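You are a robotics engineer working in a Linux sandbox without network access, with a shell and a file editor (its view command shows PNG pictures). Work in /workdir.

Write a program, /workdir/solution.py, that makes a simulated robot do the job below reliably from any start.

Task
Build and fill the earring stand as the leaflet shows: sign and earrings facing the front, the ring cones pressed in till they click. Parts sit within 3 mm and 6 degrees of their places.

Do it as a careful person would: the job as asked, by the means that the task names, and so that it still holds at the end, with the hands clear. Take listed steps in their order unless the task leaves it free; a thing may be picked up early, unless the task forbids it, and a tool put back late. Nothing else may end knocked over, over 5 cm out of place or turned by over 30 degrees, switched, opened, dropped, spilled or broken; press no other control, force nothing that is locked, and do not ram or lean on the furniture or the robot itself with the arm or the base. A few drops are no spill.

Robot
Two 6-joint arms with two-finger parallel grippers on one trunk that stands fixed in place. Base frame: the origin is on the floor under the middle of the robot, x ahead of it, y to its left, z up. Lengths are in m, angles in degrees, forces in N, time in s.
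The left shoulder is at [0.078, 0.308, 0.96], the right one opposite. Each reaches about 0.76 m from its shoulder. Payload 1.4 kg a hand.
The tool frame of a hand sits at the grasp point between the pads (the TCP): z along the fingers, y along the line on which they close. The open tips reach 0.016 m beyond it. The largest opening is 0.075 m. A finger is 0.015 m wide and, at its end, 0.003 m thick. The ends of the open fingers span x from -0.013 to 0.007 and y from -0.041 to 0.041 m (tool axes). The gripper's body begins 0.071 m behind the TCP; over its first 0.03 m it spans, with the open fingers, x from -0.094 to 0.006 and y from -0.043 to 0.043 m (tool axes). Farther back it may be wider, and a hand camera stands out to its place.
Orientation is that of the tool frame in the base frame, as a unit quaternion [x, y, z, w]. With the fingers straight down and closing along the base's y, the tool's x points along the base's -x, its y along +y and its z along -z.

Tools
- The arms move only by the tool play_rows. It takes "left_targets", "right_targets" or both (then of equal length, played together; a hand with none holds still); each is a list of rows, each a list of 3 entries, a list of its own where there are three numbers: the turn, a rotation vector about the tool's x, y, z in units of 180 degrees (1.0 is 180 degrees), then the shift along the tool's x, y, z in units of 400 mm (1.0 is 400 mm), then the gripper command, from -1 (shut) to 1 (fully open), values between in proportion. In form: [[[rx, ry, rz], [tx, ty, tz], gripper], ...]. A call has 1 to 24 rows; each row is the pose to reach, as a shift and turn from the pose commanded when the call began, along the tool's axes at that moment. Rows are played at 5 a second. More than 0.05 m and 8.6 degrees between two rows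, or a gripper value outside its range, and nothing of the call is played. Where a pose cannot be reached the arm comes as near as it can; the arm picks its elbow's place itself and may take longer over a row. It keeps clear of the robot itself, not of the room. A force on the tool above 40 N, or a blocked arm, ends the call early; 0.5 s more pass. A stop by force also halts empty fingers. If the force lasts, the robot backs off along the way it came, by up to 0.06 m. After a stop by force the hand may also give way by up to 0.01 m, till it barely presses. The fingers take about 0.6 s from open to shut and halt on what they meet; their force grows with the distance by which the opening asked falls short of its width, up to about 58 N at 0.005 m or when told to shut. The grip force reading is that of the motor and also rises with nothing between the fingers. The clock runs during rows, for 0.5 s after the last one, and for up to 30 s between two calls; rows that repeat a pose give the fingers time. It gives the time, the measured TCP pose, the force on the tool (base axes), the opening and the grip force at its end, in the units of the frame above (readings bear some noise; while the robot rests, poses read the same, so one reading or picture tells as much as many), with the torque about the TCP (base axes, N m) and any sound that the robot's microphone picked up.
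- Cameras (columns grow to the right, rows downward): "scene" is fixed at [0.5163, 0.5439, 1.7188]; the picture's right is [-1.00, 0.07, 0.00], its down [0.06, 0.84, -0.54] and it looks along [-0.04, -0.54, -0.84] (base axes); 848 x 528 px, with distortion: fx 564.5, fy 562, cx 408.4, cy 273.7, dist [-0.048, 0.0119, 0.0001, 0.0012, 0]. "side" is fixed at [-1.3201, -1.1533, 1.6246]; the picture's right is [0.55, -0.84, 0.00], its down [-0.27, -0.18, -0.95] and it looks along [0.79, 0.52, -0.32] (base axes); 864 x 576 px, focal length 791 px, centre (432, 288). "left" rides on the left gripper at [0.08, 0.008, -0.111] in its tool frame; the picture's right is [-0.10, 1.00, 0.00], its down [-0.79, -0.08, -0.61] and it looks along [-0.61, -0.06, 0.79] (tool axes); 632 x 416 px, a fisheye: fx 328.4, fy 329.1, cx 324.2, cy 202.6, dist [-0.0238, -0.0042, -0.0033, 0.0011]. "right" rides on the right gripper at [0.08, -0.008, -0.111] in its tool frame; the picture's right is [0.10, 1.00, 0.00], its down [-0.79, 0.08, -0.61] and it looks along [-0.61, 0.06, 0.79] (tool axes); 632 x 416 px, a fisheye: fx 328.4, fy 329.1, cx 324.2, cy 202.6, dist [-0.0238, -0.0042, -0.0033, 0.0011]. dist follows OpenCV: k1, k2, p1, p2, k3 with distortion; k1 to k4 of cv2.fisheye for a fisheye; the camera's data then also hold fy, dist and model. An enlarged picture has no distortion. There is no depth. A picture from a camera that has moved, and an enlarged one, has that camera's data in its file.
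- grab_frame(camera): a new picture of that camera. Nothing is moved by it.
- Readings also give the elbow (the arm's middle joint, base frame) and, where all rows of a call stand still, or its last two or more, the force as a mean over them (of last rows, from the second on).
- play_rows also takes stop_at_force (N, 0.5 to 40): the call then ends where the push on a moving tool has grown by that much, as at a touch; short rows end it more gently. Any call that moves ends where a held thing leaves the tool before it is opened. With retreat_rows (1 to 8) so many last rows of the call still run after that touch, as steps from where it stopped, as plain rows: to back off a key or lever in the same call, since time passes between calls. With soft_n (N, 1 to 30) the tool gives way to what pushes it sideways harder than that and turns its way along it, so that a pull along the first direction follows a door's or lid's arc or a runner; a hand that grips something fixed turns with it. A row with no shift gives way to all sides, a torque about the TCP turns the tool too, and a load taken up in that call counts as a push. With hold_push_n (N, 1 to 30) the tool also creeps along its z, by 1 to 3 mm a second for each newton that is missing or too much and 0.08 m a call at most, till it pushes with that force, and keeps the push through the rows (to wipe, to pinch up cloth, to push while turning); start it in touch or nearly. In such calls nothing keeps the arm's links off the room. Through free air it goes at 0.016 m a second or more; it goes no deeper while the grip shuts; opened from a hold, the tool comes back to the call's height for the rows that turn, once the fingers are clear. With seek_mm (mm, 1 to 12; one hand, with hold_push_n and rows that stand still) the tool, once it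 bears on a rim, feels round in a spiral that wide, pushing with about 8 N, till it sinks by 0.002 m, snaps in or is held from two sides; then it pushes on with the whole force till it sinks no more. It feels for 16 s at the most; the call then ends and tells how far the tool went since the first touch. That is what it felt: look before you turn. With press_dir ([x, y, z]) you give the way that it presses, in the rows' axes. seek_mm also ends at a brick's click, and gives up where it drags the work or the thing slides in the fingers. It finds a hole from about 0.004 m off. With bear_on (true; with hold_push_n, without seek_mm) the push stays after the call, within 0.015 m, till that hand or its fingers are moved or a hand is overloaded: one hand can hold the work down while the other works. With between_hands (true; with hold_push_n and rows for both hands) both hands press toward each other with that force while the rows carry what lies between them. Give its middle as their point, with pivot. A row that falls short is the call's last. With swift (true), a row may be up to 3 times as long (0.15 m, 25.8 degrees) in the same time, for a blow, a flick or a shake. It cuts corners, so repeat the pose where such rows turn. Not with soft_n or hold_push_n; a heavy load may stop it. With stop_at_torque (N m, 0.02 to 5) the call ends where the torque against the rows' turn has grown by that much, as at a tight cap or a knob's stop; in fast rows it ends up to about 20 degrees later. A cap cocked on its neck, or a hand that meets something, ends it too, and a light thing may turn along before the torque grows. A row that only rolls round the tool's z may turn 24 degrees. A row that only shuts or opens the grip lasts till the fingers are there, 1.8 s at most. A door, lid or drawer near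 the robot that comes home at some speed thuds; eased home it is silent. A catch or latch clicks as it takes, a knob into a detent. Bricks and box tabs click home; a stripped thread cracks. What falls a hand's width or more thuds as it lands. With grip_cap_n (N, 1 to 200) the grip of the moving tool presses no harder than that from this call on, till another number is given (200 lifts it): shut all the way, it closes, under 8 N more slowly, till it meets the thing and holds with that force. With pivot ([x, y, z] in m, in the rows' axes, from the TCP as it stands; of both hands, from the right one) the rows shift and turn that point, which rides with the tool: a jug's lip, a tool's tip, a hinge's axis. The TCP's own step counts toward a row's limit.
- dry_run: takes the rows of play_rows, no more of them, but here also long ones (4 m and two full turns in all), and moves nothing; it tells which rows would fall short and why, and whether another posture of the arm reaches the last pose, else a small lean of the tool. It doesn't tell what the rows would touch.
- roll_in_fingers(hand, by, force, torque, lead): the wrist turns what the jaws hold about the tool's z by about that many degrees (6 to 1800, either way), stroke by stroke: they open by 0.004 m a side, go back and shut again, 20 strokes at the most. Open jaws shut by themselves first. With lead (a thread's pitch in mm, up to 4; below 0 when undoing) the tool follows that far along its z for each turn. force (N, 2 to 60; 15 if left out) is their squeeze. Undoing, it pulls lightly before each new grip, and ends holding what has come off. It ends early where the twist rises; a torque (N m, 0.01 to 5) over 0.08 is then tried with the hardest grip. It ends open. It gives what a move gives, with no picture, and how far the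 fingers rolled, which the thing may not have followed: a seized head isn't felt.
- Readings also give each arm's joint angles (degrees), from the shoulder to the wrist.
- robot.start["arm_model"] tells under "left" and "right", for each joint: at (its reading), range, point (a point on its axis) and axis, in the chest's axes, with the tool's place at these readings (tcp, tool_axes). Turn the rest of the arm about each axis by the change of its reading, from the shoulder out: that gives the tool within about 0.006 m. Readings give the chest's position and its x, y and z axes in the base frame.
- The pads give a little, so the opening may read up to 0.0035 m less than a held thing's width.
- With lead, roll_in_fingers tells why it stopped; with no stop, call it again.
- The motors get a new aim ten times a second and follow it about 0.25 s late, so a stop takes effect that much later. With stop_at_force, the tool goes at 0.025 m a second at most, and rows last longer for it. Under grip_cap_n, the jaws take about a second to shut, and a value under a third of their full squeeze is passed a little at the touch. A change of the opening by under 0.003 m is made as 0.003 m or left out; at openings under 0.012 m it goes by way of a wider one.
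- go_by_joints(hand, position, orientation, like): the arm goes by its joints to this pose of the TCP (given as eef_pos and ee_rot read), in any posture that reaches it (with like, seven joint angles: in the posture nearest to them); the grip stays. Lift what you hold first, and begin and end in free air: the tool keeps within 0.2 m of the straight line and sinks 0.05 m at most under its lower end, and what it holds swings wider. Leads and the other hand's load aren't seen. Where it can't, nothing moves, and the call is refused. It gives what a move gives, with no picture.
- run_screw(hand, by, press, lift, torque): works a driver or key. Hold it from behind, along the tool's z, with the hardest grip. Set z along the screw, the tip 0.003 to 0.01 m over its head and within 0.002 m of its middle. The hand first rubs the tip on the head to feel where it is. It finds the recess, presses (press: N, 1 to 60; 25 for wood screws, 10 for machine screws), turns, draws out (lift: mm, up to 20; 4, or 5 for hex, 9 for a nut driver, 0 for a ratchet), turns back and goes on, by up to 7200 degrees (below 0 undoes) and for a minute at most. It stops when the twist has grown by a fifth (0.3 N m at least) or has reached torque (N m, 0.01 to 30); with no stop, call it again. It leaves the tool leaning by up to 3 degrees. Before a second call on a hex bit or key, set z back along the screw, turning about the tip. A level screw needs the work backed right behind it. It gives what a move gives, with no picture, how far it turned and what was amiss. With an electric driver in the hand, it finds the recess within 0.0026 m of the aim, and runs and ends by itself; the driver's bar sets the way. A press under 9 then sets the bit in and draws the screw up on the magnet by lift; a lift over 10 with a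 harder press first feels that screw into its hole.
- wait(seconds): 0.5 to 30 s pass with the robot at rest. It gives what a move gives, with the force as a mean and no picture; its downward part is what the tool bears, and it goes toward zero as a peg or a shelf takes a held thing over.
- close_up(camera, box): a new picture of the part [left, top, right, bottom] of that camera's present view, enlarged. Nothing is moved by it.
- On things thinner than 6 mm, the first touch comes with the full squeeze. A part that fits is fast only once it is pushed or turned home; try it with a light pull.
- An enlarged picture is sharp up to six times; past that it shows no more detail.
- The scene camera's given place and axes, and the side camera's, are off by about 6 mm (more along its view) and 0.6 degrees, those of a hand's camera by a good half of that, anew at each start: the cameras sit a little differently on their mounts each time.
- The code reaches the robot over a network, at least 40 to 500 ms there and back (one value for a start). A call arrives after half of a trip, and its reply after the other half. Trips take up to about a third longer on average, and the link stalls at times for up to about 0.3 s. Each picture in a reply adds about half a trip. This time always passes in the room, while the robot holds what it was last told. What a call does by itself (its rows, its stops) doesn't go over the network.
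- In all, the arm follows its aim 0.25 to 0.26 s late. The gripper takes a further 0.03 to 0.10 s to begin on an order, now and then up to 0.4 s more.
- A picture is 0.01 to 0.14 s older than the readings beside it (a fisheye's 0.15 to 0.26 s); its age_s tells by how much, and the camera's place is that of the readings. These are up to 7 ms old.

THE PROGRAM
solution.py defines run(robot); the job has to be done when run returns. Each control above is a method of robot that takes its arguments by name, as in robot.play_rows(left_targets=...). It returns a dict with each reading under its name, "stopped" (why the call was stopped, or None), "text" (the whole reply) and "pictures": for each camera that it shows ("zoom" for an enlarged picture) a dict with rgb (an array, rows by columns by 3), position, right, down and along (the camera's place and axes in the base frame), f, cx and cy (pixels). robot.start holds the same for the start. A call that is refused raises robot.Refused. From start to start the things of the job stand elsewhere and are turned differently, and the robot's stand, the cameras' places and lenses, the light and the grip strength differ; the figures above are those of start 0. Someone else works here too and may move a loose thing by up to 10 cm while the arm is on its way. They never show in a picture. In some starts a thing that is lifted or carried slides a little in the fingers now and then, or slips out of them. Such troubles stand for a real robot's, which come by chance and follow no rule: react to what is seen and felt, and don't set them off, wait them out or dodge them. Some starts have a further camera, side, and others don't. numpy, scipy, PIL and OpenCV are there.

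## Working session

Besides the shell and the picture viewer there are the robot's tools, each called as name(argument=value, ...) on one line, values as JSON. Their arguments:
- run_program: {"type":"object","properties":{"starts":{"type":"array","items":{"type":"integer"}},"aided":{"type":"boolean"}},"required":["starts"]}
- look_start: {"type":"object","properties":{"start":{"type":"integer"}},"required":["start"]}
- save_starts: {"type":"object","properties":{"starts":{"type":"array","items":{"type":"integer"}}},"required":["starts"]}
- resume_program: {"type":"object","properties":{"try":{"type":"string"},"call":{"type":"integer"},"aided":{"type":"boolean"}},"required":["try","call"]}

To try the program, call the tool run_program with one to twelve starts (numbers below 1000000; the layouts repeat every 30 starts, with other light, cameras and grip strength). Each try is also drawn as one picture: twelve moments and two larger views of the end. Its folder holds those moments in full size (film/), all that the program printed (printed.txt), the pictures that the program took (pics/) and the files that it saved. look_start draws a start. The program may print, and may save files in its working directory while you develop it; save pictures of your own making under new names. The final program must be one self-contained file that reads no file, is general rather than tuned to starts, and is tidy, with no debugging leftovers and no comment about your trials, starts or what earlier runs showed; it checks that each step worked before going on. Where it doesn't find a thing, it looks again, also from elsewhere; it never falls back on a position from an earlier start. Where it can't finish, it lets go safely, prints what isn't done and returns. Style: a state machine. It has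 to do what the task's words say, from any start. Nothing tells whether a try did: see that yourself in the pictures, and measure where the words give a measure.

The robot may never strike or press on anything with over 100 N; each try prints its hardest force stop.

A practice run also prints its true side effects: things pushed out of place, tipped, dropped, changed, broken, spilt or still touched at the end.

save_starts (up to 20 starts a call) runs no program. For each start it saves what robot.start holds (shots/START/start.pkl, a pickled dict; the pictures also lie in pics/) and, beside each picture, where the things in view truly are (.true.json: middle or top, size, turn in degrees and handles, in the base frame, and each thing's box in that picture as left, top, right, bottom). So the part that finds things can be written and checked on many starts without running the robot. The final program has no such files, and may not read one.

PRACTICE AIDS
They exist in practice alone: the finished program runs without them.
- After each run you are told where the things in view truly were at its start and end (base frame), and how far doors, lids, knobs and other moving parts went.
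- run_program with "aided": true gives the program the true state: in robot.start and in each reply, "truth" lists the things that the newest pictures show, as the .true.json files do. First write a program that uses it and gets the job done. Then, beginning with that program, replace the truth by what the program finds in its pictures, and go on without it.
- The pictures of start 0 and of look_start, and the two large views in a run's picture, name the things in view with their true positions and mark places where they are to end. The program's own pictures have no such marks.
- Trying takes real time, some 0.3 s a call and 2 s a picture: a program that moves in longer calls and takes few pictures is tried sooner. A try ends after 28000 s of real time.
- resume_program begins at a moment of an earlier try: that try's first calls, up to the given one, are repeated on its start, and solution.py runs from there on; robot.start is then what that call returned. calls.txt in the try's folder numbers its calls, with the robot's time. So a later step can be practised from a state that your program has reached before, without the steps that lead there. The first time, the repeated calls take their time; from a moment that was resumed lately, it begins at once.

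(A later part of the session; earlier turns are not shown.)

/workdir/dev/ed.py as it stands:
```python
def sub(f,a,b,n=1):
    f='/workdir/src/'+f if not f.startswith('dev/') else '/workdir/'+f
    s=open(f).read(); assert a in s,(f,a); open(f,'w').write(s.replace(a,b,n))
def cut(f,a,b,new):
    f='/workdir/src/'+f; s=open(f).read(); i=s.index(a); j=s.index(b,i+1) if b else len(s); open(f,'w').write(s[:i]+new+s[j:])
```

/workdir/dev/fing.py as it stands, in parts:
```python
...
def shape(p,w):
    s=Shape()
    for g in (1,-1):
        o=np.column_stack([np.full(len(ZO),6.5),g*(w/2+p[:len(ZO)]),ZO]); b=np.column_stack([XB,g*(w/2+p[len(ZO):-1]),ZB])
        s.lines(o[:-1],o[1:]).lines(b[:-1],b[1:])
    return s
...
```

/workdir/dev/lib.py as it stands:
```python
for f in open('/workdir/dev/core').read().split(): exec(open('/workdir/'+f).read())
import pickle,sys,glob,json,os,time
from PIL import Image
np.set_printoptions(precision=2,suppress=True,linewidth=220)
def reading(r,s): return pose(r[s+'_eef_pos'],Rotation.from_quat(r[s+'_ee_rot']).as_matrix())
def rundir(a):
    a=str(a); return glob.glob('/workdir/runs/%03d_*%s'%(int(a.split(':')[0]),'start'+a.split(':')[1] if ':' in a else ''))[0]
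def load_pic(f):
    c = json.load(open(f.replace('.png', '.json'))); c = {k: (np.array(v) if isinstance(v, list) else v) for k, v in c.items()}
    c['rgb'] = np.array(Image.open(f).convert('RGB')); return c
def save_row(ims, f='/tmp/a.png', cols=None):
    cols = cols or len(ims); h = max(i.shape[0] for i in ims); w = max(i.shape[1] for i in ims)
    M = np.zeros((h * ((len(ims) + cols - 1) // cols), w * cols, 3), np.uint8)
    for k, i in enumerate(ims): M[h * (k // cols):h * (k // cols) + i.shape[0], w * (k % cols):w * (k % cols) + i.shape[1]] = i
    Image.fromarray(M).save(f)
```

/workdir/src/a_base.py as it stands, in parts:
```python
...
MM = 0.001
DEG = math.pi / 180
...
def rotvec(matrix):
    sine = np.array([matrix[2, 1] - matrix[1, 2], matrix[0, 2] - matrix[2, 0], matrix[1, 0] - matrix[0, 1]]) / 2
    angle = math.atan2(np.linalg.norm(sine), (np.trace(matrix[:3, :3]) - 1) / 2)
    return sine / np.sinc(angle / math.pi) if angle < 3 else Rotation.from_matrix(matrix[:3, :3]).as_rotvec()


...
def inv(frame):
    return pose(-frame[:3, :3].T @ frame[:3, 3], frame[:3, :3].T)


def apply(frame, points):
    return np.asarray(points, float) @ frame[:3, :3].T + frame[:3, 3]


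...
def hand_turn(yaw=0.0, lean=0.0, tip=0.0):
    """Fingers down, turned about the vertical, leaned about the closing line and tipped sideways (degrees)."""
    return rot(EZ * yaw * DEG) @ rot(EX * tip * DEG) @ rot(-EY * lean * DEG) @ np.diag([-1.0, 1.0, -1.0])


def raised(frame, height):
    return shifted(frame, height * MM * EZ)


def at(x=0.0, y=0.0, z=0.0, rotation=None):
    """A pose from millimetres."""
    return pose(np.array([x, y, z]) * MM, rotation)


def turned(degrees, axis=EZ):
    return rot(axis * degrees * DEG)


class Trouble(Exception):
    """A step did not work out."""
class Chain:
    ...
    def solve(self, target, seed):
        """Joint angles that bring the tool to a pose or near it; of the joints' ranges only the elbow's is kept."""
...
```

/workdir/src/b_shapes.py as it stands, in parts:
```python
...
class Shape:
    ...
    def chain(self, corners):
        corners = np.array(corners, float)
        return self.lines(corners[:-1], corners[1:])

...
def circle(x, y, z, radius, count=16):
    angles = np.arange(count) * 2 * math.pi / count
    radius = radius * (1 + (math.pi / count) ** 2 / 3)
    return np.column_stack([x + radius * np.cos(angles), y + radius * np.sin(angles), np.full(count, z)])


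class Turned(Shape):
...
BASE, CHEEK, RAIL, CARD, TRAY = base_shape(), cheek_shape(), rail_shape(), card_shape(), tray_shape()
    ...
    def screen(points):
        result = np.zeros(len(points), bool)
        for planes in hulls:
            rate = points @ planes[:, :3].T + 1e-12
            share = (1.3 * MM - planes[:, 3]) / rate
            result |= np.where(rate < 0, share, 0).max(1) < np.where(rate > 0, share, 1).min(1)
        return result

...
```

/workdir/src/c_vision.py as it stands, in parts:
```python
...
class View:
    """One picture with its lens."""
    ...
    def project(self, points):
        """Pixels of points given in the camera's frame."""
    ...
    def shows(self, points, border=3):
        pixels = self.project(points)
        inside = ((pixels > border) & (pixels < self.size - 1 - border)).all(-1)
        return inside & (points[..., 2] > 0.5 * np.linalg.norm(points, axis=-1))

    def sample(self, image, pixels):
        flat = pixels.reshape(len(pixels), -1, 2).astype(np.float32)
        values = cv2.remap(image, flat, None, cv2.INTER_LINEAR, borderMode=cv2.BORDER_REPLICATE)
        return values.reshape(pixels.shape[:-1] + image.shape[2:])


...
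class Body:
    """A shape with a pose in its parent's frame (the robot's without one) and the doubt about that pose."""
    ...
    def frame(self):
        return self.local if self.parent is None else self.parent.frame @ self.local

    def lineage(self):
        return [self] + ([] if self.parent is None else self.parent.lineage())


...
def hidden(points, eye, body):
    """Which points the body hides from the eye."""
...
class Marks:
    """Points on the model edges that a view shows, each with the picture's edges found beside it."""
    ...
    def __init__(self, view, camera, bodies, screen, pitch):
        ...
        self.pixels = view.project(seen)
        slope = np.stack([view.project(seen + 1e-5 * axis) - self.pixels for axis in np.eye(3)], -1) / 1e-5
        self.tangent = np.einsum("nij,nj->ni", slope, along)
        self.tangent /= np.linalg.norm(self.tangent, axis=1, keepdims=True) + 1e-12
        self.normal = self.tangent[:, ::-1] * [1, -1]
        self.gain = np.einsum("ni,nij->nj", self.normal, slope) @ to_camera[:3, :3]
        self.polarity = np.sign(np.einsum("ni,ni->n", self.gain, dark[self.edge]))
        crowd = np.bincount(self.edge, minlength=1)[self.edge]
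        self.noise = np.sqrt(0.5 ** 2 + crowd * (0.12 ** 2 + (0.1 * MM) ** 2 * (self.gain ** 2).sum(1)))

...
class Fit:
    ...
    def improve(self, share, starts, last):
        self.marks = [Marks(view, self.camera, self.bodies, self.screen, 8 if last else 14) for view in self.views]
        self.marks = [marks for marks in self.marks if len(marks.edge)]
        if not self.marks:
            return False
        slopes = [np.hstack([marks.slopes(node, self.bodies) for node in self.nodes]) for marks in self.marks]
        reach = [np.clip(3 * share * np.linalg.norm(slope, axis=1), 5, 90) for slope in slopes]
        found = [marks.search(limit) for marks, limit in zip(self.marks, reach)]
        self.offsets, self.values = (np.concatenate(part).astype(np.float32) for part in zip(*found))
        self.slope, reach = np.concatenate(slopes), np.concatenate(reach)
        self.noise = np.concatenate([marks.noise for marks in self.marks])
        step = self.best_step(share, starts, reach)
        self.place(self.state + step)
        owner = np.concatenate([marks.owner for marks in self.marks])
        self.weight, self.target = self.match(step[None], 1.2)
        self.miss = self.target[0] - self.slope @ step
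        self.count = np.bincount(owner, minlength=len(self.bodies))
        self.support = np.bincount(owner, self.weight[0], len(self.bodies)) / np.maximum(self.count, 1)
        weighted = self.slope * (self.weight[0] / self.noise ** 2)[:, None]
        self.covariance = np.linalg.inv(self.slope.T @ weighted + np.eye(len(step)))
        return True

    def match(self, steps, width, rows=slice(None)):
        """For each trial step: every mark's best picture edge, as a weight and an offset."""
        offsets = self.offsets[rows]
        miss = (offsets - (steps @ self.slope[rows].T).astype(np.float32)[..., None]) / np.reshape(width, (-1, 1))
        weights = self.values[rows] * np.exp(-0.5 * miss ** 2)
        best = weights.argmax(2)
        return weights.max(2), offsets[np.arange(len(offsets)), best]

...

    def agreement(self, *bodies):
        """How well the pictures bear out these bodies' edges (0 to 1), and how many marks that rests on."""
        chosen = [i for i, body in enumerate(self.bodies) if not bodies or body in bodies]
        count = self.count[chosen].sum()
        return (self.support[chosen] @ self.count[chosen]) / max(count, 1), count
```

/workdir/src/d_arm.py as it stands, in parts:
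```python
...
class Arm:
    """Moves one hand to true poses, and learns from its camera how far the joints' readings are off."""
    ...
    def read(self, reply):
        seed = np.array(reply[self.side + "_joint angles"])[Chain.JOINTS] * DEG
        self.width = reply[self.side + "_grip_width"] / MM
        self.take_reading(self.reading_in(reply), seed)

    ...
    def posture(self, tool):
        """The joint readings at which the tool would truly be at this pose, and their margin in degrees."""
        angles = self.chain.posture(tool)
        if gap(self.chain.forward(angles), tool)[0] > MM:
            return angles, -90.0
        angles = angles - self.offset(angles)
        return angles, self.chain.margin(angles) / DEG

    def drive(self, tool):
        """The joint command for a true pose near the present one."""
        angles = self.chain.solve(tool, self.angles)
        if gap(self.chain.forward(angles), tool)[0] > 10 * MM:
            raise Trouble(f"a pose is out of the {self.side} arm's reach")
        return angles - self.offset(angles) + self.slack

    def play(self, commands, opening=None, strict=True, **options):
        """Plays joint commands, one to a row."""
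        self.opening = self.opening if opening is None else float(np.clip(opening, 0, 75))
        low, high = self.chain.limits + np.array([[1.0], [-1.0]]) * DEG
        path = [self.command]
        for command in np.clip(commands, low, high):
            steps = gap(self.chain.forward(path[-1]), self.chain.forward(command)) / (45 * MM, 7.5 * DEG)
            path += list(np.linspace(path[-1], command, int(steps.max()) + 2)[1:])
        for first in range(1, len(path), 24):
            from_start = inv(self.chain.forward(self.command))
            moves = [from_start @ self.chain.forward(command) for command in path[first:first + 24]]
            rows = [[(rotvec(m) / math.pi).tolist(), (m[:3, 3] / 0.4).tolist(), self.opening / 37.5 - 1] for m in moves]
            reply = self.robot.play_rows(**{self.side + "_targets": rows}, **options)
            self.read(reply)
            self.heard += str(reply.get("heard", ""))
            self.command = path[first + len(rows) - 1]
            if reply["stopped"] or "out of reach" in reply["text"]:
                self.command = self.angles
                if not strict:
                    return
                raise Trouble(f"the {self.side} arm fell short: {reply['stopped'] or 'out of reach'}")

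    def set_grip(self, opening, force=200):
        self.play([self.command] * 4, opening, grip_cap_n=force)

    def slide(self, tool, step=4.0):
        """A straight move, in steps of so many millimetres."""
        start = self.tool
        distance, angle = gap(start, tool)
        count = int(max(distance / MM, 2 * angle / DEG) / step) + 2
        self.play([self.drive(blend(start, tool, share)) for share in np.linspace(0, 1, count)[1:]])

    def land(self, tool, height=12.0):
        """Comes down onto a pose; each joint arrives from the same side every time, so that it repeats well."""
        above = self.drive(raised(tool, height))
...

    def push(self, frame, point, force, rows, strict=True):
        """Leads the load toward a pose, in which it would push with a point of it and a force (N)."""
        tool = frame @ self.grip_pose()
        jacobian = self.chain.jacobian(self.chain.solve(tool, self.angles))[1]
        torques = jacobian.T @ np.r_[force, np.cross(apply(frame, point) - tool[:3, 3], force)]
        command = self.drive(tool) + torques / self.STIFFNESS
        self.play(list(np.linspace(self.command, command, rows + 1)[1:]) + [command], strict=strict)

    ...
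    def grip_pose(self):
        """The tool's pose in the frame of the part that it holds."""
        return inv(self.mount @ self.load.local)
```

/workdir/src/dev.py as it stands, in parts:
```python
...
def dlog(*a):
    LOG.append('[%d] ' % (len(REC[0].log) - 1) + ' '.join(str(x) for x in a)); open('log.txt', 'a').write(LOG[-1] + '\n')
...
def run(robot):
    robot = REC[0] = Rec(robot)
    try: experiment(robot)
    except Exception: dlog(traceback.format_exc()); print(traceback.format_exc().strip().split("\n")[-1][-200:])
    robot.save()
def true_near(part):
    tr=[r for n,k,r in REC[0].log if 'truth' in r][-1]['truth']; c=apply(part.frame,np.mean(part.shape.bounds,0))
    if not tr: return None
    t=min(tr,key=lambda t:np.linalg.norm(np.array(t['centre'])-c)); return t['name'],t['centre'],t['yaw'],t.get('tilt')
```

```bash
cd /workdir; cat > dev/events.py <<'E'
# lists things that moved while no hand was near them, and things that moved in a closed hand
exec(open('/workdir/dev/lib.py').read())
for d in sorted(glob.glob('/workdir/runs/%03d_*'%int(sys.argv[1]))):
    if not os.path.exists(d+'/log.pkl'): continue
    log=pickle.load(open(d+'/log.pkl','rb')); print('==',d[-14:],len(log)); prev=None
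    for i,(n,k,r) in enumerate(log):
        if 'truth' not in r or 'left_eef_pos' not in r or not r['truth']: continue
        if prev is not None:
            j,p=prev
            for t in r['truth']:
                same=[u for u in p['truth'] if u['name']==t['name']]
                if not same: continue
                c=np.array(t['centre']); u=min(same,key=lambda u:np.linalg.norm(np.array(u['centre'])-c)); 
                if np.linalg.norm(np.array(u['centre'])-c)<0.0035 and abs(u['tilt']-t['tilt'])<6: continue
                best=(1e9,)
                for s in ('left','right'):
                    for u in same:
                        a=apply(inv(reading(p,s)),u['centre']); b=apply(inv(reading(r,s)),c)
                        if np.linalg.norm(a)<0.13: best=min(best,(np.linalg.norm(a-b)/MM,s,(b-a)/MM,u['tilt'],t['tilt'],r[s+'_grip_width']),key=lambda x:x[0])
                if best[0]>1e8: print('  ',i,'MOVED',t['name'],u['centre'],'->',t['centre'],t['yaw'],t['tilt'])
                elif best[0]>float(sys.argv[2]) or abs(best[3]-best[4])>12: print('  ',i,'in hand',t['name'],best[1],best[2].round(0),'tilt',best[3],best[4],'w',best[5],t['centre'])
        prev=i,r
E
python3 dev/events.py 22 6.5
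```

```text
== ns/022_start31 679
   98 in hand stepped cheek left [-5.  7.  1.] tilt 1 7 w 0.0055 [0.452, -0.064, 0.905]
   139 in hand stepped cheek left [-2.  7.  0.] tilt 2 8 w 0.0055 [0.447, 0.13, 0.906]
   334 in hand earring sign left [ 4.  2. -7.] tilt 1 6 w 0.0039 [0.507, 0.032, 0.997]
   354 MOVED stepped cheek [0.444, 0.124, 0.848] -> [0.444, 0.128, 0.848] -88.0 4
   357 MOVED stepped cheek [0.444, 0.128, 0.847] -> [0.45, -0.071, 0.848] -88.0 2
   392 in hand earring sign right [-13.  -4.   1.] tilt 0 0 w 0.0437 [0.503, 0.021, 0.928]
== ns/022_start32 442
   175 in hand slotted card rail left [ 6. -5.  1.] tilt 13 4 w 0.0152 [0.469, 0.079, 0.954]
   277 in hand slotted card rail right [11. -4.  2.] tilt 1 4 w 0.0152 [0.398, 0.068, 0.854]
   335 MOVED stepped cheek [0.442, 0.176, 0.847] -> [0.442, 0.18, 0.848] -89.0 2
   336 MOVED stepped cheek [0.442, 0.18, 0.848] -> [0.447, -0.013, 0.847] -88.0 4
   339 MOVED stepped cheek [0.442, 0.183, 0.847] -> [0.447, -0.017, 0.848] -88.0 2
   339 MOVED stepped cheek [0.442, 0.183, 0.847] -> [0.442, 0.179, 0.848] -88.0 1
   346 MOVED stepped cheek [0.442, 0.175, 0.848] -> [0.442, 0.171, 0.848] -88.0 4
   348 MOVED stepped cheek [0.443, 0.171, 0.848] -> [0.448, -0.02, 0.847] -89.0 0
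   348 MOVED stepped cheek [0.443, 0.171, 0.848] -> [0.443, 0.176, 0.847] -89.0 0
   353 MOVED stepped cheek [0.443, 0.177, 0.847] -> [0.448, -0.014, 0.848] -89.0 3
   353 MOVED stepped cheek [0.443, 0.177, 0.847] -> [0.443, 0.181, 0.848] -89.0 3
   383 in hand red earring card right [-4. -7.  1.] tilt 1 7 w 0.0437 [0.464, 0.021, 0.939]
== ns/022_start33 95
   73 in hand stepped cheek left [-2.  3. 21.] tilt 2 27 w 0.0052 [0.466, -0.06, 0.888]
== ns/022_start35 597
   48 in hand slotted card rail right [-9.  3.  1.] tilt 1 0 w 0.0151 [0.339, -0.342, 0.816]
   226 in hand slotted card rail right [10. -1. -1.] tilt 0 3 w 0.0151 [0.433, -0.077, 0.883]
   242 in hand stepped cheek right [-2.  0. -6.] tilt 5 1 w 0.0151 [0.443, -0.171, 0.848]
   318 in hand slotted card rail right [10. -1. -2.] tilt 0 3 w 0.0151 [0.392, -0.076, 0.852]
   363 in hand earring sign left [ 3. -1.  6.] tilt 1 7 w 0.004 [0.511, -0.067, 0.994]
   379 MOVED stepped cheek [0.449, 0.024, 0.848] -> [0.445, 0.024, 0.85] -91.0 2
   381 MOVED stepped cheek [0.445, 0.023, 0.85] -> [0.447, 0.02, 0.848] -92.0 2
   383 MOVED stepped cheek [0.447, 0.023, 0.848] -> [0.444, -0.17, 0.848] -92.0 2
   386 in hand stepped cheek left [-100.    5.  160.] tilt 4 0 w 0.004 [0.444, -0.173, 0.847]
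   386 in hand slotted card rail left [ 3.  0. -7.] tilt 0 0 w 0.004 [0.469, -0.076, 0.85]
   404 in hand stepped cheek left [-104.    4.  159.] tilt 4 0 w 0.004 [0.444, -0.172, 0.848]
   438 in hand stepped cheek left [-112.    0.  156.] tilt 2 4 w 0.004 [0.444, -0.18, 0.848]
   441 in hand stepped cheek left [-120.    0.  161.] tilt 4 0 w 0.004 [0.444, -0.174, 0.848]
   467 in hand red earring card right [ -3. -12.  -3.] tilt 1 7 w 0.0435 [0.435, -0.134, 0.938]
   538 in hand blue earring card right [ -5. -11.  -1.] tilt 2 7 w 0.0435 [0.41, -0.011, 0.939]
   573 in hand blue earring card right [ 5. -0.  9.] tilt 2 1 w 0.0437 [0.527, -0.366, 0.794]
   576 in hand blue earring card right [  1. -11.   5.] tilt 1 4 w 0.0433 [0.422, -0.136, 0.899]
== ns/022_start36 481
   15 in hand slotted card rail left [ 54.  -4. -73.] tilt 0 0 w 0.0277 [0.374, 0.175, 0.763]
   26 in hand slotted card rail left [-10.  -1.   3.] tilt 1 0 w 0.0151 [0.385, 0.405, 0.818]
   73 in hand stepped cheek left [-2.  9.  1.] tilt 1 8 w 0.0053 [0.452, -0.008, 0.904]
   123 in hand stepped cheek left [-1.  7. -2.] tilt 1 9 w 0.0054 [0.447, 0.185, 0.904]
   168 in hand slotted card rail left [ 8. -4.  1.] tilt 9 4 w 0.0151 [0.425, 0.073, 0.92]
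   213 in hand slotted card rail left [10. -1. -3.] tilt 0 4 w 0.0151 [0.432, 0.137, 0.883]
   234 in hand stepped cheek left [-5.  0. -4.] tilt 0 5 w 0.0151 [0.444, 0.171, 0.847]
   318 in hand earring sign left [ 2.  4. -5.] tilt 1 7 w 0.0041 [0.51, 0.085, 0.998]
   335 MOVED stepped cheek [0.444, 0.18, 0.848] -> [0.45, -0.012, 0.847] -88.0 5
   335 MOVED stepped cheek [0.444, 0.18, 0.848] -> [0.444, 0.184, 0.847] -88.0 4
   338 MOVED stepped cheek [0.444, 0.183, 0.847] -> [0.45, -0.019, 0.847] -88.0 0
   338 MOVED stepped cheek [0.444, 0.183, 0.847] -> [0.444, 0.178, 0.847] -88.0 0
   338 in hand slotted card rail left [ -2.  -0. -12.] tilt 0 0 w 0.0041 [0.471, 0.08, 0.85]
   338 in hand slotted card rail left [ 51. -40. -32.] tilt 0 16 w 0.0041 [0.431, 0.124, 0.813]
   345 MOVED stepped cheek [0.445, 0.174, 0.848] -> [0.451, -0.026, 0.847] -88.0 5
   347 MOVED stepped cheek [0.445, 0.172, 0.848] -> [0.45, -0.021, 0.848] -88.0 2
   352 MOVED stepped cheek [0.445, 0.176, 0.848] -> [0.45, -0.017, 0.848] -88.0 1
   356 MOVED stepped cheek [0.445, 0.183, 0.848] -> [0.45, -0.018, 0.847] -88.0 0
   356 MOVED stepped cheek [0.445, 0.183, 0.848] -> [0.445, 0.178, 0.847] -88.0 0
   362 MOVED stepped cheek [0.445, 0.176, 0.848] -> [0.45, -0.025, 0.847] -88.0 5
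   362 MOVED stepped cheek [0.445, 0.176, 0.848] -> [0.445, 0.171, 0.847] -88.0 5
   396 MOVED stepped cheek [0.444, 0.182, 0.848] -> [0.45, -0.018, 0.847] -88.0 0
   396 MOVED stepped cheek [0.444, 0.182, 0.848] -> [0.444, 0.178, 0.847] -88.0 0
   419 in hand red earring card right [6. 6. 6.] tilt 1 7 w 0.0433 [0.464, 0.018, 0.93]
   456 in hand green earring card right [7. 5. 6.] tilt 2 5 w 0.0435 [0.466, 0.078, 0.931]
== ns/022_start37 418
   25 in hand slotted card rail right [-12.  -1.   2.] tilt 1 1 w 0.0152 [0.356, -0.343, 0.812]
   212 in hand slotted card rail right [12.  1. -1.] tilt 1 4 w 0.0152 [0.431, -0.08, 0.882]
   258 in hand slotted card rail right [ 9.  1. -1.] tilt 8 4 w 0.0152 [0.347, -0.077, 0.913]
   314 MOVED stepped cheek [0.447, 0.021, 0.848] -> [0.442, -0.171, 0.848] -92.0 2
   314 MOVED stepped cheek [0.447, 0.021, 0.848] -> [0.447, 0.025, 0.848] -92.0 3
   318 MOVED stepped cheek [0.447, 0.029, 0.847] -> [0.447, 0.025, 0.848] -92.0 2
   324 MOVED stepped cheek [0.447, 0.022, 0.847] -> [0.447, 0.018, 0.848] -92.0 3
   327 MOVED stepped cheek [0.448, 0.016, 0.848] -> [0.442, -0.175, 0.847] -92.0 0
   327 MOVED stepped cheek [0.448, 0.016, 0.848] -> [0.448, 0.021, 0.847] -92.0 0
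   352 in hand stepped cheek left [-110.   -0.  167.] tilt 4 1 w 0.004 [0.441, -0.176, 0.848]
   378 in hand red earring card right [  0. -13.  -1.] tilt 1 7 w 0.0434 [0.433, -0.136, 0.936]
   412 in hand green earring card right [-3. -7. -1.] tilt 1 8 w 0.0436 [0.464, -0.079, 0.938]
== ns/022_start38 856
   24 in hand slotted card rail left [ 2. -6.  2.] tilt 1 1 w 0.0152 [0.433, 0.411, 0.85]
   52 in hand slotted card rail right [-7.  0. -3.] tilt 1 0 w 0.0152 [0.339, -0.276, 0.816]
   103 in hand stepped cheek left [-7. 11.  3.] tilt 2 7 w 0.0053 [0.453, -0.06, 0.906]
   150 in hand stepped cheek left [-4.  8.  0.] tilt 2 8 w 0.0053 [0.444, 0.131, 0.904]
   193 in hand slotted card rail left [ 3.  8. -3.] tilt 1 2 w 0.0152 [0.412, 0.263, 0.996]
   194 in hand slotted card rail left [ 8.  2. -5.] tilt 2 3 w 0.0152 [0.469, 0.024, 0.906]
   245 in hand stepped cheek left [11. -3. 16.] tilt 4 0 w 0.0152 [0.444, 0.123, 0.847]
   337 in hand slotted card rail right [6. 2. 3.] tilt 0 3 w 0.0152 [0.434, 0.022, 0.878]
   378 in hand slotted card rail right [8. 2. 2.] tilt 0 3 w 0.0152 [0.398, 0.019, 0.852]
   420 in hand earring sign left [  0.   4. -15.] tilt 1 6 w 0.0042 [0.512, 0.031, 1.001]
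   437 MOVED stepped cheek [0.444, 0.124, 0.847] -> [0.446, -0.071, 0.851] -88.0 3
   437 MOVED stepped cheek [0.444, 0.124, 0.847] -> [0.439, 0.125, 0.852] -88.0 4
   437 MOVED slotted card rail [0.395, 0.024, 0.794] -> [0.465, 0.027, 0.855] -88.0 3
   437 MOVED slotted card rail [0.395, 0.024, 0.794] -> [0.429, 0.026, 0.825] -88.0 3
   438 MOVED stepped cheek [0.439, 0.125, 0.852] -> [0.45, -0.074, 0.848] -88.0 1
   438 MOVED stepped cheek [0.439, 0.125, 0.852] -> [0.444, 0.122, 0.848] -89.0 1
   438 in hand slotted card rail left [-4.  1. -6.] tilt 3 0 w 0.0042 [0.47, 0.024, 0.85]
   438 in hand slotted card rail left [ 18. -38.   7.] tilt 3 0 w 0.0042 [0.432, 0.024, 0.822]
   443 MOVED stepped cheek [0.444, 0.129, 0.848] -> [0.451, -0.071, 0.848] -88.0 1
   443 MOVED stepped cheek [0.444, 0.129, 0.848] -> [0.444, 0.125, 0.848] -88.0 1
   648 in hand blue earring card right [-7. -1. -1.] tilt 4 12 w 0.0433 [0.438, -0.038, 0.851]
   688 in hand blue earring card right [  51. -122.   -1.] tilt 4 4 w 0.0433 [0.43, -0.038, 0.85]
   691 in hand red earring card right [-7. -0. -0.] tilt 3 12 w 0.0433 [0.436, 0.024, 0.851]
   691 in hand blue earring card right [  44. -122.    2.] tilt 4 12 w 0.0433 [0.438, -0.038, 0.851]
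   692 in hand blue earring card right [  46. -122.    5.] tilt 4 4 w 0.0433 [0.435, -0.037, 0.85]
   801 in hand green earring card right [ 95. -57.   3.] tilt 4 2 w 0.0437 [0.397, -0.039, 0.822]
   802 in hand green earring card right [ 91. -57.   3.] tilt 4 10 w 0.0437 [0.4, -0.039, 0.823]
   803 in hand green earring card right [ 93. -58.   4.] tilt 4 2 w 0.0437 [0.394, -0.039, 0.822]
   830 in hand ring cone left [-7. 18.  0.] tilt 3 9 w 0.0243 [0.396, -0.022, 1.013]
== ns/022_start39 696
   253 in hand earring sign left [ 3. -3.  5.] tilt 1 7 w 0.0042 [0.515, 0.035, 1.037]
   276 in hand stepped cheek left [-112.    5.  164.] tilt 2 5 w 0.0042 [0.448, -0.141, 0.848]
   285 in hand stepped cheek left [-110.    8.  168.] tilt 3 0 w 0.021 [0.449, -0.147, 0.847]
   285 in hand earring sign left [-5. -0.  8.] tilt 1 0 w 0.021 [0.504, -0.05, 0.928]
   369 in hand blue earring card right [ 6. -1.  5.] tilt 1 6 w 0.0437 [0.47, 0.012, 0.949]
   624 in hand ring cone left [ 3. -6.  5.] tilt 0 8 w 0.0244 [0.353, -0.138, 0.886]
```

```bash
cd /workdir; for s in 31 32 35 37 38 39; do echo == $s; grep -v ' look' runs/022_start$s/log.txt | awk '/===== fit_in sign/{f=1} /===== fit_in card/{f=0} f' | grep -v hover | cut -c1-210; done
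```

```text
== 31
[317]    ===== fit_in sign left [ 0.   -0.83 -0.56] [502.5  25.5 906.3] [ 0.  0. 36.]
[330]    grip 3.9 [-2.8  0.3 -4.7] [-0.3  0.1 -0.2]
[361]    [ 2.2 -3.2 28.3] [ 1.4 -4.6 28.1] [-4.  -0.7 21.2] [-2.7 -2.4 18.6] [-1.5 -4.5 10. ] [0.9 3.9 9.6] [ 0.8 11.2  9.5] [ 1.1 16.3  8.8] [ 0.1 12.9 -1.9] [-1.2  3.6 -1.3]
      pressed [0.3 0.3 0.5] [-0.5 -0.5 -0.2]
[366]    final [ 0.1 -0.  -0.1] [-0.2 -0.1 -0.2]
== 32
[305]    ===== fit_in sign left [ 0.   -0.83 -0.56] [500.6  78.9 906.6] [ 0.  0. 36.]
[318]    grip 4.3 [-2.2  0.4 -0.4] [-0.2 -0.  -0.5]
[343]    [ 3.1 -5.3 29.6] [ 1.4 -5.9 29.3] [-3.9 -4.3 23.6] [-3.3 -4.8 19.2] [-1.  -5.7 11.6] [ 0.4  2.5 11.7] [ 0.6  9.5 11.1] [ 1.  13.7 10.7] [ 0.6  9.4 10.7] [-0.1  0.1 11.1]
      pressed [ 0.7 -2.3 12.4] [-0.3 -0.6 -0. ]
[352]    [-0.7 -4.4 11.8] [-0.9 -9.1 11.9] [ -0.9 -16.   12. ] [  0.7 -14.1  11.5] [ 0.7 -5.4 10.9]
      pressed [ 0.8 -3.7 12.5] [-0.5 -0.9 -0. ]
[361]    [ 0.9  5.4 11.9] [ 0.9  9.9 11.1] [ 0.5 16.6  7.5] [ 0.2 11.  -0.4] [-0.5  2.6 -0.3]
      pressed [0.1 1.6 0.8] [-0.2 -0.1  0.3]
[366]    final [ 0.2  0.4 -0.1] [-0.3 -0.2  0.4]
== 35
[346]    ===== fit_in sign left [ 0.   -0.83 -0.56] [502.1 -75.9 905.9] [ 0. 45. 36.]
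[359]    grip 4.0 [-2.1  0.2 -2.3] [-0.2  0.2 -0.1]
[390]    [ 5.4 -3.5 30.1] [ 3.3 -4.3 29.3] [-4.8 -0.9 19.9] [-5.5 -4.7 18.1] [-2.5 -7.9 15. ] [-0.5  0.1 14.8] [ 0.7  7.3 14.1] [ 1.  14.6 13.1] [0.3 9.8 9.8] [-0.6 -2.3  9.1]
      pressed [-1.  -1.8  9. ] [-2.3 -1.1 -1.1]
[399]    [-1.2 -4.3  9.4] [-2.  -9.1 10.2] [ -1.8 -13.   10.3] [ -0.7 -10.9   8.8] [ 0.7 -2.8  8. ]
      pressed [-0.9 -2.7  8.7] [-2.2 -1.1 -0.8]
[408]    [0.2 5.5 8.9] [ 1.2 11.7  8.3] [ 1.3 15.6  7.6] [-0.  11.4  4.5] [-0.8  1.6  4.7]
      pressed [-0.6  1.5  6.2] [-1.6 -0.4 -0.6]
[417]    [-1.5 -2.1  5.7] [-1.8 -6.9  6.5] [-1.8 -9.6  6.8] [-0.4 -7.8  5.6] [ 1.6 -0.5  5.3]
      pressed [-0.2 -0.   6. ] [-1.3 -0.7 -0.6]
[417]    FAILED [0. 0. 0.] [0. 0. 0.]
[445]    [ 3.6 10.  22.7] [ 2.2  6.9 21.1] [ 0.6  6.3 20.6] [-0.1  6.7 20.5] [ 2.   7.3 10.3] [ 2.   2.  10.6] [ 1.5 -6.  11.6] [  0.8 -12.7  10.7] [ 2.4 -9.4  2.2] [ 3.4  0.5 -0.6]
      pressed [2.3 0.2 0. ] [ 0.3 -0.7 -0.9]
[450]    final [ 2.  -0.4 -0. ] [ 0.3  0.6 -0.8]
== 37
[287]    ===== fit_in sign left [ 0.   -0.83 -0.56] [499.9 -77.7 906.1] [ 0. 45. 36.]
[297]    grip 4.0 [-0.8  0.   0.6] [-0.2 -0.4 -0.5]
[322]    [ 4.4 -4.3 28.3] [ 1.6 -4.5 28.4] [-2.4 -2.8 19.8] [-2.  -2.6 18.7] [-0.3 -4.1 10. ] [2.1 5.6 9.7] [ 2.2 12.1  9.2] [ 2.7 16.1  8.5] [ 2.2 12.7  8.8] [0.5 3.6 9.6]
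      pressed [ 0.9  2.3 13.3] [-0.9 -1.6  0.2]
[331]    [-0.3 -2.8 11.8] [ 0.1 -9.9 12. ] [ -0.5 -13.7  12.4] [  1.9 -11.2  11.5] [ 1.9 -1.4 10.9]
      pressed [ 0.1 -0.4 13.9] [-0.9 -1.7  0. ]
[331]    FAILED [0. 0. 0.] [0. 0. 0.]
[356]    [ 4.3  5.  29. ] [ 2.4  4.  29.1] [-4.2  6.2 21.8] [-2.2  4.9 19.7] [-0.8  4.8 11.6] [-0.5 -1.8 12.1] [-1.1 -7.7 11.7] [ -1.7 -11.8   1.6] [ 0.4 -8.9 -0.3] [ 0.7 -0.3 -0.5]
      pressed [ 1.2 -0.1  1. ] [-0.7 -0.7 -0.1]
[361]    final [ 0.5 -0.3  0.3] [-0.   0.1 -0.3]
== 38
[403]    ===== fit_in sign left [ 0.   -0.83 -0.56] [506.2  27.1 905.7] [ 0.  0. 36.]
[416]    grip 4.2 [-2.7  1.  -0.4] [ 0.  -0.2 -0.2]
[447]    [ 4.6 -3.3 31.5] [ 4.2 -3.4 31.5] [ 0.4 -5.5 31.6] [-13.7   1.   14.8] [-4.5 -2.7  2. ] [-2.5  2.8  0.1] [-1.9  9.8 -0.4] [-1.8 15.6 -0.9] [-2.4 12.8 -0.8] [-3.4  3.5 -0.2]
      pressed [-2.2  0.3  2.4] [-0.6  0.4 -0.3]
[452]    final [-1.7 -0.1  0.1] [-0.4 -0.8 -0.3]
== 39
[236]    ===== fit_in sign left [ 0.   -0.83 -0.56] [503.  -49.5 906.1] [ 0. 45. 36.]
[249]    grip 4.2 [-2.2 -0.4 -0.5] [-0.4  0.  -0.2]
[283]    [ 1.6 -4.2 29.6] [-3.9 -2.9 20.6] [-2.  -2.7 18.4] [-2.3 -3.2 18.5] [-2.9 -2.1  0.9] [ 0.5  3.2 -0.6] [ 0.9 11.1 -0.6] [ 1.1 13.7 -0.7] [ 0.6 11.2 -0.2] [-1.1  5.4 -0.1]
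      pressed [ 0.7  2.3 -0.4] [ 0.1 -0.4 -0.3]
[288]    final [-0.1  0.4 -0.4] [-0.2  0.  -0.2]
```

```bash
cd /workdir; python3 - <<'E'
exec(open('/workdir/dev/ed.py').read())
sub('d_arm.py','''            if reply["stopped"] or "out of reach" in reply["text"]:
                self.command = self.angles
                if not strict:
                    return
                raise Trouble(f"the {self.side} arm fell short: {reply['stopped'] or 'out of reach'}")
''','''            if reply["stopped"] or "out of reach" in reply["text"]:
                self.resume(reply)
                if not strict:
                    return
                raise Trouble(f"the {self.side} arm fell short: {reply['stopped'] or 'out of reach'}")

    def resume(self, reply):
        """After a call that ended early, makes the place where the arm stands its command."""
        self.command = self.angles
        if "now the measured one" in reply["text"]:
            return
        try:
            self.read(self.robot.go_by_joints(hand=self.side, position=list(reply[self.side + "_eef_pos"]),
                                              orientation=list(reply[self.side + "_ee_rot"]),
                                              like=list(reply[self.side + "_joint angles"])))
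        except self.robot.Refused:
            pass
''')
sub('d_arm.py','''        tool = frame @ self.grip_pose()
        jacobian = self.chain.jacobian(self.chain.solve(tool, self.angles))[1]
        torques = jacobian.T @ np.r_[force, np.cross(apply(frame, point) - tool[:3, 3], force)]
        command = self.drive(tool) + torques / self.STIFFNESS
''','''        tool = frame @ self.grip_pose()
        command = self.drive(tool) + self.yielding(self.chain.solve(tool, self.angles), apply(frame, point), force)
''')
sub('d_arm.py','''    def push(self, frame''','''    def yielding(self, angles, point, force):
        """How far the soft joints give way when the hand pushes at a point with a force."""
        tool, jacobian = self.chain.jacobian(angles)
        return jacobian.T @ np.r_[force, np.cross(point - tool[:3, 3], force)] / self.STIFFNESS

    def push(self, frame''')
sub('c_vision.py','''        self.support = np.bincount(owner, self.weight[0], len(self.bodies)) / np.maximum(self.count, 1)
''','''        near = self.match(step[None], np.concatenate([marks.leeway for marks in self.marks]))[0][0]
        self.support = np.bincount(owner, near, len(self.bodies)) / np.maximum(self.count, 1)
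''')
sub('c_vision.py','''        self.noise = np.sqrt(0.5 ** 2''','''        self.leeway = np.hypot(1.1, 0.3 * MM * np.linalg.norm(self.gain, axis=1))
        self.noise = np.sqrt(0.5 ** 2''')
sub('c_vision.py','''    def agreement(self, *bodies):
        """How well the pictures bear out these bodies' edges (0 to 1), and how many marks that rests on."""
        chosen = [i for i, body in enumerate(self.bodies) if not bodies or body in bodies]
''','''    def agreement(self, whole=None):
        """How well the pictures bear out a body with all that it carries (0 to 1), and on how many marks."""
        chosen = [i for i, body in enumerate(self.bodies) if whole is None or whole in body.lineage()]
''')
sub('dev.py','''    except Exception: dlog(traceback.format_exc()); print(traceback.format_exc().strip().split("\\n")[-1][-200:])
''','''    except Exception:
        dlog(traceback.format_exc()); print(traceback.format_exc().strip().split("\\n")[-1][-200:])
        robot.wait(seconds=1.0); robot.grab_frame(camera='scene'); robot.grab_frame(camera='left'); robot.grab_frame(camera='right')
''')
E
cat > dev/t_reach.py <<'E'
exec(open('/workdir/dev/lib.py').read())
class R: start=pickle.load(open('/workdir/shots/2/start.pkl','rb'))
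arms=[Arm(R,s) for s in ('left','right')]
print(np.round(arms[1].chain.limits/DEG))
for name,p in (('seat',(467,142,849)),('seat2',(467,80,849)),('stock',(475,-167,755)),('stock3',(585,-167,755)),('seatb',(391,142,793)),('r-seat',(467,-138,849)),('r-stock',(585,-439,755))):
  for arm in arms:
    for lean in (25,34,42,50):
        t=at(*p)@at(-4,0,47,hand_turn(0,lean)); a,m=arm.posture(t); a2,m2=arm.posture(raised(t,34)); print(name,arm.side,lean,(a/DEG).round(),round(m,1),round(m2,1))
E
python3 dev/t_reach.py
```

```text
[[-148.  -88.   28.  -88.    2. -118.]
 [ 173.  118.  175.   88.  178.  118.]]
seat left 25 [23. 25. 94. 38. 99. 21.] 14.6 13.3
seat left 34 [ 25.  19. 105.  24. 103.  21.] 17.1 16.0
seat left 42 [ 26.  15. 115.  12. 107.  20.] 19.2 18.2
seat left 50 [ 27.  12. 123.  -2. 111.  18.] 21.2 20.2
seat right 25 [ 50.  65.  28.  70. 109.  47.] -90.0 -90.0
seat right 34 [ 52.  65.  28.  64. 116.  46.] -90.0 -90.0
seat right 42 [ 54.  66.  28.  58. 123.  45.] -90.0 -90.0
seat right 50 [ 55.  58.  47.  41. 129.  43.] 4.3 2.2
seat2 left 25 [ 31.  32.  84.  43. 102.  28.] 12.4 11.0
seat2 left 34 [ 32.  25.  96.  29. 107.  28.] 15.1 13.9
seat2 left 42 [ 34.  21. 105.  17. 112.  27.] 17.2 16.1
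seat2 left 50 [ 36.  18. 114.   4. 117.  25.] 19.1 18.2
seat2 right 25 [ 45.  63.  28.  71. 108.  43.] -90.0 -90.0
seat2 right 34 [ 48.  53.  49.  54. 114.  42.] 4.6 2.2
seat2 right 42 [ 49.  47.  64.  39. 121.  41.] 7.9 6.4
seat2 right 50 [ 51.  42.  75.  26. 127.  39.] 10.5 9.3
stock left 25 [ 51.  75.  28.  60. 109.  48.] -90.0 -90.0
stock left 34 [ 53.  75.  28.  54. 116.  47.] -90.0 -90.0
stock left 42 [ 54.  76.  28.  48. 123.  46.] -90.0 -90.0
stock left 50 [ 56.  72.  40.  34. 130.  44.] 2.6 1.7
stock right 25 [ 19.  33. 105.  18.  98.  18.] 17.0 16.4
stock right 34 [ 21.  29. 115.   3. 101.  17.] 19.4 18.9
stock right 42 [ 22.  27. 124. -11. 104.  17.] 21.3 20.9
stock right 50 [ 23.  26. 132. -26. 107.  15.] 23.0 22.7
stock3 left 25 [ 43.  76.  28.  56. 107.  40.] -90.0 -90.0
stock3 left 34 [ 45.  76.  28.  49. 113.  39.] -90.0 -90.0
stock3 left 42 [ 46.  78.  28.  41. 119.  37.] -90.0 -90.0
stock3 left 50 [ 48.  79.  28.  33. 124.  35.] -90.0 -90.0
stock3 right 25 [15. 55. 65. 35. 96. 14.] 8.3 7.5
stock3 right 34 [16. 48. 82. 17. 99. 13.] 11.9 11.3
stock3 right 42 [ 17.  44.  93.   2. 101.  13.] 14.5 14.1
stock3 right 50 [ 17.  42. 103. -13. 103.  11.] 16.6 16.3
seatb left 25 [ 28.  17. 120.  21. 101.  26.] 20.4 19.5
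seatb left 34 [ 30.  12. 129.   9. 106.  26.] 22.4 21.5
seatb left 42 [ 32.   9. 136.  -3. 111.  25.] 24.1 23.3
seatb left 50 [ 35.   8. 144. -16. 116.  24.] 25.7 25.0
seatb right 25 [ 56.  66.  34.  65. 111.  53.] 1.3 -90.0
seatb right 34 [ 58.  58.  53.  50. 118.  54.] 5.5 4.1
seatb right 42 [ 61.  53.  64.  39. 126.  53.] 7.9 6.9
seatb right 50 [ 63.  50.  73.  28. 133.  51.] 9.9 9.1
r-seat left 25 [ 49.  65.  28.  70. 109.  46.] -90.0 -90.0
r-seat left 34 [ 52.  65.  28.  64. 116.  46.] -90.0 -90.0
r-seat left 42 [ 53.  66.  28.  58. 123.  45.] -90.0 -90.0
r-seat left 50 [ 55.  56.  49.  40. 129.  43.] 4.8 2.8
r-seat right 25 [ 23.  25.  93.  38. 100.  21.] 14.5 13.2
r-seat right 34 [ 25.  19. 105.  24. 104.  21.] 17.1 15.9
r-seat right 42 [ 26.  15. 114.  12. 107.  20.] 19.2 18.1
r-seat right 50 [ 28.  12. 123.  -1. 111.  19.] 21.1 20.1
r-stock left 25 [ 55.  78.  28.  55. 110.  52.] -90.0 -90.0
r-stock left 34 [ 57.  78.  28.  49. 117.  50.] -90.0 -90.0
r-stock left 42 [ 58.  79.  28.  43. 124.  48.] -90.0 -90.0
r-stock left 50 [ 59.  80.  28.  36. 130.  44.] -90.0 -90.0
r-stock right 25 [-16.  56.  65.  36.  83. -14.] 8.1 7.3
r-stock right 34 [-17.  48.  81.  18.  81. -14.] 11.8 11.2
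r-stock right 42 [-17.  44.  93.   2.  78. -13.] 14.3 13.9
r-stock right 50 [-18.  42. 102. -13.  76. -12.] 16.5 16.2
```

```bash
cd /workdir; ls shots/0 shots/0/pics | head -20; cat > src/c_finder.py <<'E'


class Finder:
    """Lays a picture's edges flat on level planes, to find a known outline anywhere in a region (mm) of a frame."""

    def __init__(self, view, camera, screen, frame, region, known=(), cell=1.5):
        self.view, self.screen, self.frame, self.cell = view, screen, frame, cell
        self.to_camera = inv(camera.frame) @ frame
        self.grid = np.stack(np.meshgrid(*(np.arange(low, high, cell) for low, high in region), indexing="ij"), -1)
        self.unexplained = np.ones(view.rgb.shape[:2], np.float32)
        for pixel in Marks(view, camera, known, screen, 2).pixels if known else ():
            cv2.circle(self.unexplained, tuple(np.round(pixel).astype(int).tolist()), 1, 0.0, -1)
        self.fields = {}

    def field(self, height):
        """The edges in one plane, as vectors at twice their angle."""
        if height not in self.fields:
            points = apply(self.to_camera, np.dstack([self.grid, np.full(self.grid.shape[:2], height)]) * MM)
            pixels = self.view.project(points)
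            tone = cv2.GaussianBlur(np.log(self.view.sample(self.view.tone, pixels)), (0, 0), 0.6)
            slope = np.gradient(tone, axis=0) + 1j * np.gradient(tone, axis=1)
            light = slope.mean(2)
            field = light ** 2 + 3 * ((slope - light[..., None]) ** 2).mean(2)
            strength = np.sqrt(np.abs(field))
            ridge = np.maximum(strength - 0.9 * cv2.GaussianBlur(strength, (0, 0), 1.5) - 0.001, 0)
            weight = ridge / (ridge + 0.006) * self.view.shows(points) * self.view.sample(self.unexplained, pixels)
            weight[weight > 0] *= ~self.screen(points[weight > 0])
            field *= weight / (np.abs(field) + 1e-12)
            self.fields[height] = cv2.GaussianBlur(np.dstack([field.real, field.imag]).astype(np.float32), (0, 0), 0.7)
        return self.fields[height]

    def scores(self, edges):
        """For each place in the region, the length (mm) of these level edges that the picture shows there."""
        total = 0
        heights = np.round(edges[:, 0, 2])
        for height in np.unique(heights):
            cells, vectors = [], []
            for start, end in edges[heights == height, :, :2] / self.cell:
                way = complex(*(end - start))
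                count = math.ceil(abs(way))
                cells.append(start + (np.arange(count)[:, None] + 0.5) / count * (end - start))
                vectors += [-way ** 2 / abs(way) / count * self.cell] * count
            cells, vectors = np.round(np.concatenate(cells)).astype(int), np.array(vectors)
            half = np.abs(cells).max(0)
            kernel = np.zeros((*(2 * half + 1), 2), np.float32)
            np.add.at(kernel, tuple((cells + half).T), np.column_stack([vectors.real, vectors.imag]))
            padded = np.pad(self.field(height), [(half[0],) * 2, (half[1],) * 2, (0, 0)])
            total = total + cv2.matchTemplate(padded, kernel, cv2.TM_CCORR)
        return total

    def best(self, edges, yaws, count):
        """The best places for level edges (mm) at any of some turns, as (score, level frame), each well apart."""
        score, choice = np.full(self.grid.shape[:2], -np.inf), np.zeros(self.grid.shape[:2])
        for yaw in yaws:
            trial = self.scores(edges @ turned(yaw).T)
            score, choice = np.maximum(score, trial), np.where(trial > score, yaw, choice)
        found = []
        for _ in range(count):
            cell = np.unravel_index(score.argmax(), score.shape)
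            found.append((score[cell], self.frame @ at(*self.grid[cell], 0, turned(choice[cell]))))
            offset = (self.grid - self.grid[cell]) @ turned(choice[cell])[:2, :2]
            score[(np.abs(offset) < np.abs(edges[..., :2]).max((0, 1)) / 2 + 4).all(2)] = -np.inf
        return found


def top_edges(shape, frame):
    """The level edges (mm) of a shape in a pose that can be seen from any side above it."""
    edges = apply(frame, shape.edges)
    edges = edges[np.abs(edges[:, 0, 2] - edges[:, 1, 2]) < 0.1 * MM]
    middles, body = edges.mean(1), Body(shape, frame)
    covered = [hidden(middles, np.array([x, y, 9.0]), body) for x, y in ((2, 2), (2, -2), (-2, 2), (-2, -2))]
    return edges[~np.any(covered, 0)] / MM
E
sed -i 's#src/c_vision.py#src/c_vision.py src/c_finder.py#' dev/core
cat > dev/t_kit.py <<'E'
exec(open('/workdir/dev/lib.py').read())
def nothing(p): return np.zeros(len(p),bool)
def truth(n):
    out=[]
    for f in glob.glob(f'/workdir/shots/{n}/pics/*.true.json'):
        t=json.load(open(f)); t=t if isinstance(t,list) else t.get('things',t)
        for u in t:
            if not any(v['name']==u['name'] and v['centre']==u['centre'] for v in out): out.append(u)
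    return out
if __name__=='__main__':
  for n in map(int,sys.argv[1:]):
    st=pickle.load(open(f'/workdir/shots/{n}/start.pkl','rb')); view=View(st['pictures']['scene']); cam=Body(None,view.frame); t0=time.time()
    f=Finder(view,cam,nothing,at(z=752),((150,800),(-600,600)),cell=2.0)
    found=f.best(top_edges(TRAY,np.eye(4)),np.arange(-6,6.1,0.5),2)
    tr=truth(n); sg=[t for t in tr if t['name']=='earring sign'][0]['centre']; kit=np.array((sg[0]+.002,sg[1]-.355,.752))
    print(n,[(round(float(s)),((fr[:3,3]-kit)/MM).round(),round(rotvec(fr)[2]/DEG,1)) for s,fr in found],'%.1fs'%(time.time()-t0))
E
python3 dev/t_kit.py $(seq 0 29)
```

```text
shots/0:
pics
start.pkl

shots/0/pics:
000_left.json
000_left.png
000_left.true.json
000_right.json
000_right.png
000_right.true.json
000_scene.json
000_scene.png
000_scene.true.json
000_side.json
000_side.png
000_side.true.json
0 [(3238, array([-1., 26.,  0.]), np.float64(0.0)), (1606, array([107.,  26.,   0.]), np.float64(0.0))] 1.7s
1 [(3217, array([11.,  8.,  0.]), np.float64(0.0)), (1579, array([  11., -256.,    0.]), np.float64(0.0))] 1.7s
2 [(3278, array([ 7., -0.,  0.]), np.float64(1.0)), (1479, array([115.,  -0.,   0.]), np.float64(1.0))] 1.9s
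3 [(3081, array([9., 2., 0.]), np.float64(0.0)), (1633, array([119.,   2.,   0.]), np.float64(1.0))] 1.8s
4 [(3344, array([11.,  6.,  0.]), np.float64(0.0)), (1804, array([  11., -222.,    0.]), np.float64(0.0))] 1.9s
5 [(2618, array([-15.,   8.,   0.]), np.float64(-0.5)), (1483, array([ -13., -246.,    0.]), np.float64(0.0))] 1.8s
6 [(3222, array([ 7., -6.,  0.]), np.float64(-0.5)), (1599, array([   7., -262.,    0.]), np.float64(0.0))] 1.7s
7 [(2759, array([7., 2., 0.]), np.float64(0.0)), (1457, array([-151.,    2.,    0.]), np.float64(0.5))] 1.7s
8 [(3310, array([-5.,  8.,  0.]), np.float64(0.0)), (1685, array([  -5., -214.,    0.]), np.float64(0.0))] 1.8s
9 [(2081, array([1., 6., 0.]), np.float64(0.5)), (1411, array([109.,   6.,   0.]), np.float64(-0.5))] 1.7s
10 [(2127, array([ 3., 20.,  0.]), np.float64(-1.0)), (1480, array([   3., -242.,    0.]), np.float64(0.0))] 1.7s
11 [(3122, array([ 7., 12.,  0.]), np.float64(0.5)), (1511, array([   9., -200.,    0.]), np.float64(-1.0))] 1.8s
12 [(2310, array([5., 8., 0.]), np.float64(0.0)), (1467, array([  7., 286.,   0.]), np.float64(0.0))] 2.0s
13 [(2466, array([-9., -0.,  0.]), np.float64(0.0)), (1369, array([103.,  -0.,   0.]), np.float64(-0.5))] 1.9s
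14 [(3412, array([ 3., -2.,  0.]), np.float64(-0.5)), (1663, array([   1., -240.,    0.]), np.float64(-1.0))] 1.7s
15 [(3327, array([ 1., 12.,  0.]), np.float64(1.0)), (1937, array([   5., -222.,    0.]), np.float64(1.0))] 1.7s
16 [(2832, array([ 7., 22.,  0.]), np.float64(0.5)), (1471, array([119.,  18.,   0.]), np.float64(1.0))] 1.8s
17 [(2510, array([-19., -12.,   0.]), np.float64(0.0)), (1345, array([-169.,  266.,    0.]), np.float64(0.0))] 1.7s
18 [(3434, array([ 9., -6.,  0.]), np.float64(-0.5)), (1882, array([  9., 230.,   0.]), np.float64(0.0))] 1.7s
19 [(3560, array([11., 26.,  0.]), np.float64(0.0)), (1712, array([  11., -198.,    0.]), np.float64(0.0))] 1.9s
20 [(2666, array([ -5., -12.,   0.]), np.float64(0.0)), (1562, array([  -3., -236.,    0.]), np.float64(0.0))] 1.8s
21 [(2569, array([9., 6., 0.]), np.float64(0.0)), (1486, array([   9., -252.,    0.]), np.float64(0.0))] 1.8s
22 [(2935, array([-7., -2.,  0.]), np.float64(-0.5)), (1664, array([  -7., -226.,    0.]), np.float64(0.0))] 1.8s
23 [(3152, array([ 1., -6.,  0.]), np.float64(0.5)), (1715, array([   3., -226.,    0.]), np.float64(0.0))] 1.8s
24 [(2428, array([11.,  2.,  0.]), np.float64(0.0)), (1137, array([157.,   2.,   0.]), np.float64(0.0))] 1.8s
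25 [(2571, array([ 5., 14.,  0.]), np.float64(0.5)), (1478, array([  9., 284.,   0.]), np.float64(-0.5))] 1.7s
26 [(3080, array([-5.,  4.,  0.]), np.float64(0.5)), (1433, array([105.,   4.,   0.]), np.float64(0.5))] 1.8s
27 [(3433, array([-7.,  2.,  0.]), np.float64(0.5)), (1495, array([  -7., -242.,    0.]), np.float64(0.0))] 1.7s
28 [(3232, array([ -7., -20.,   0.]), np.float64(-0.5)), (1742, array([101., -20.,   0.]), np.float64(0.0))] 1.6s
29 [(2759, array([-9.,  6.,  0.]), np.float64(0.0)), (1478, array([ -9., 272.,   0.]), np.float64(0.0))] 1.7s
```

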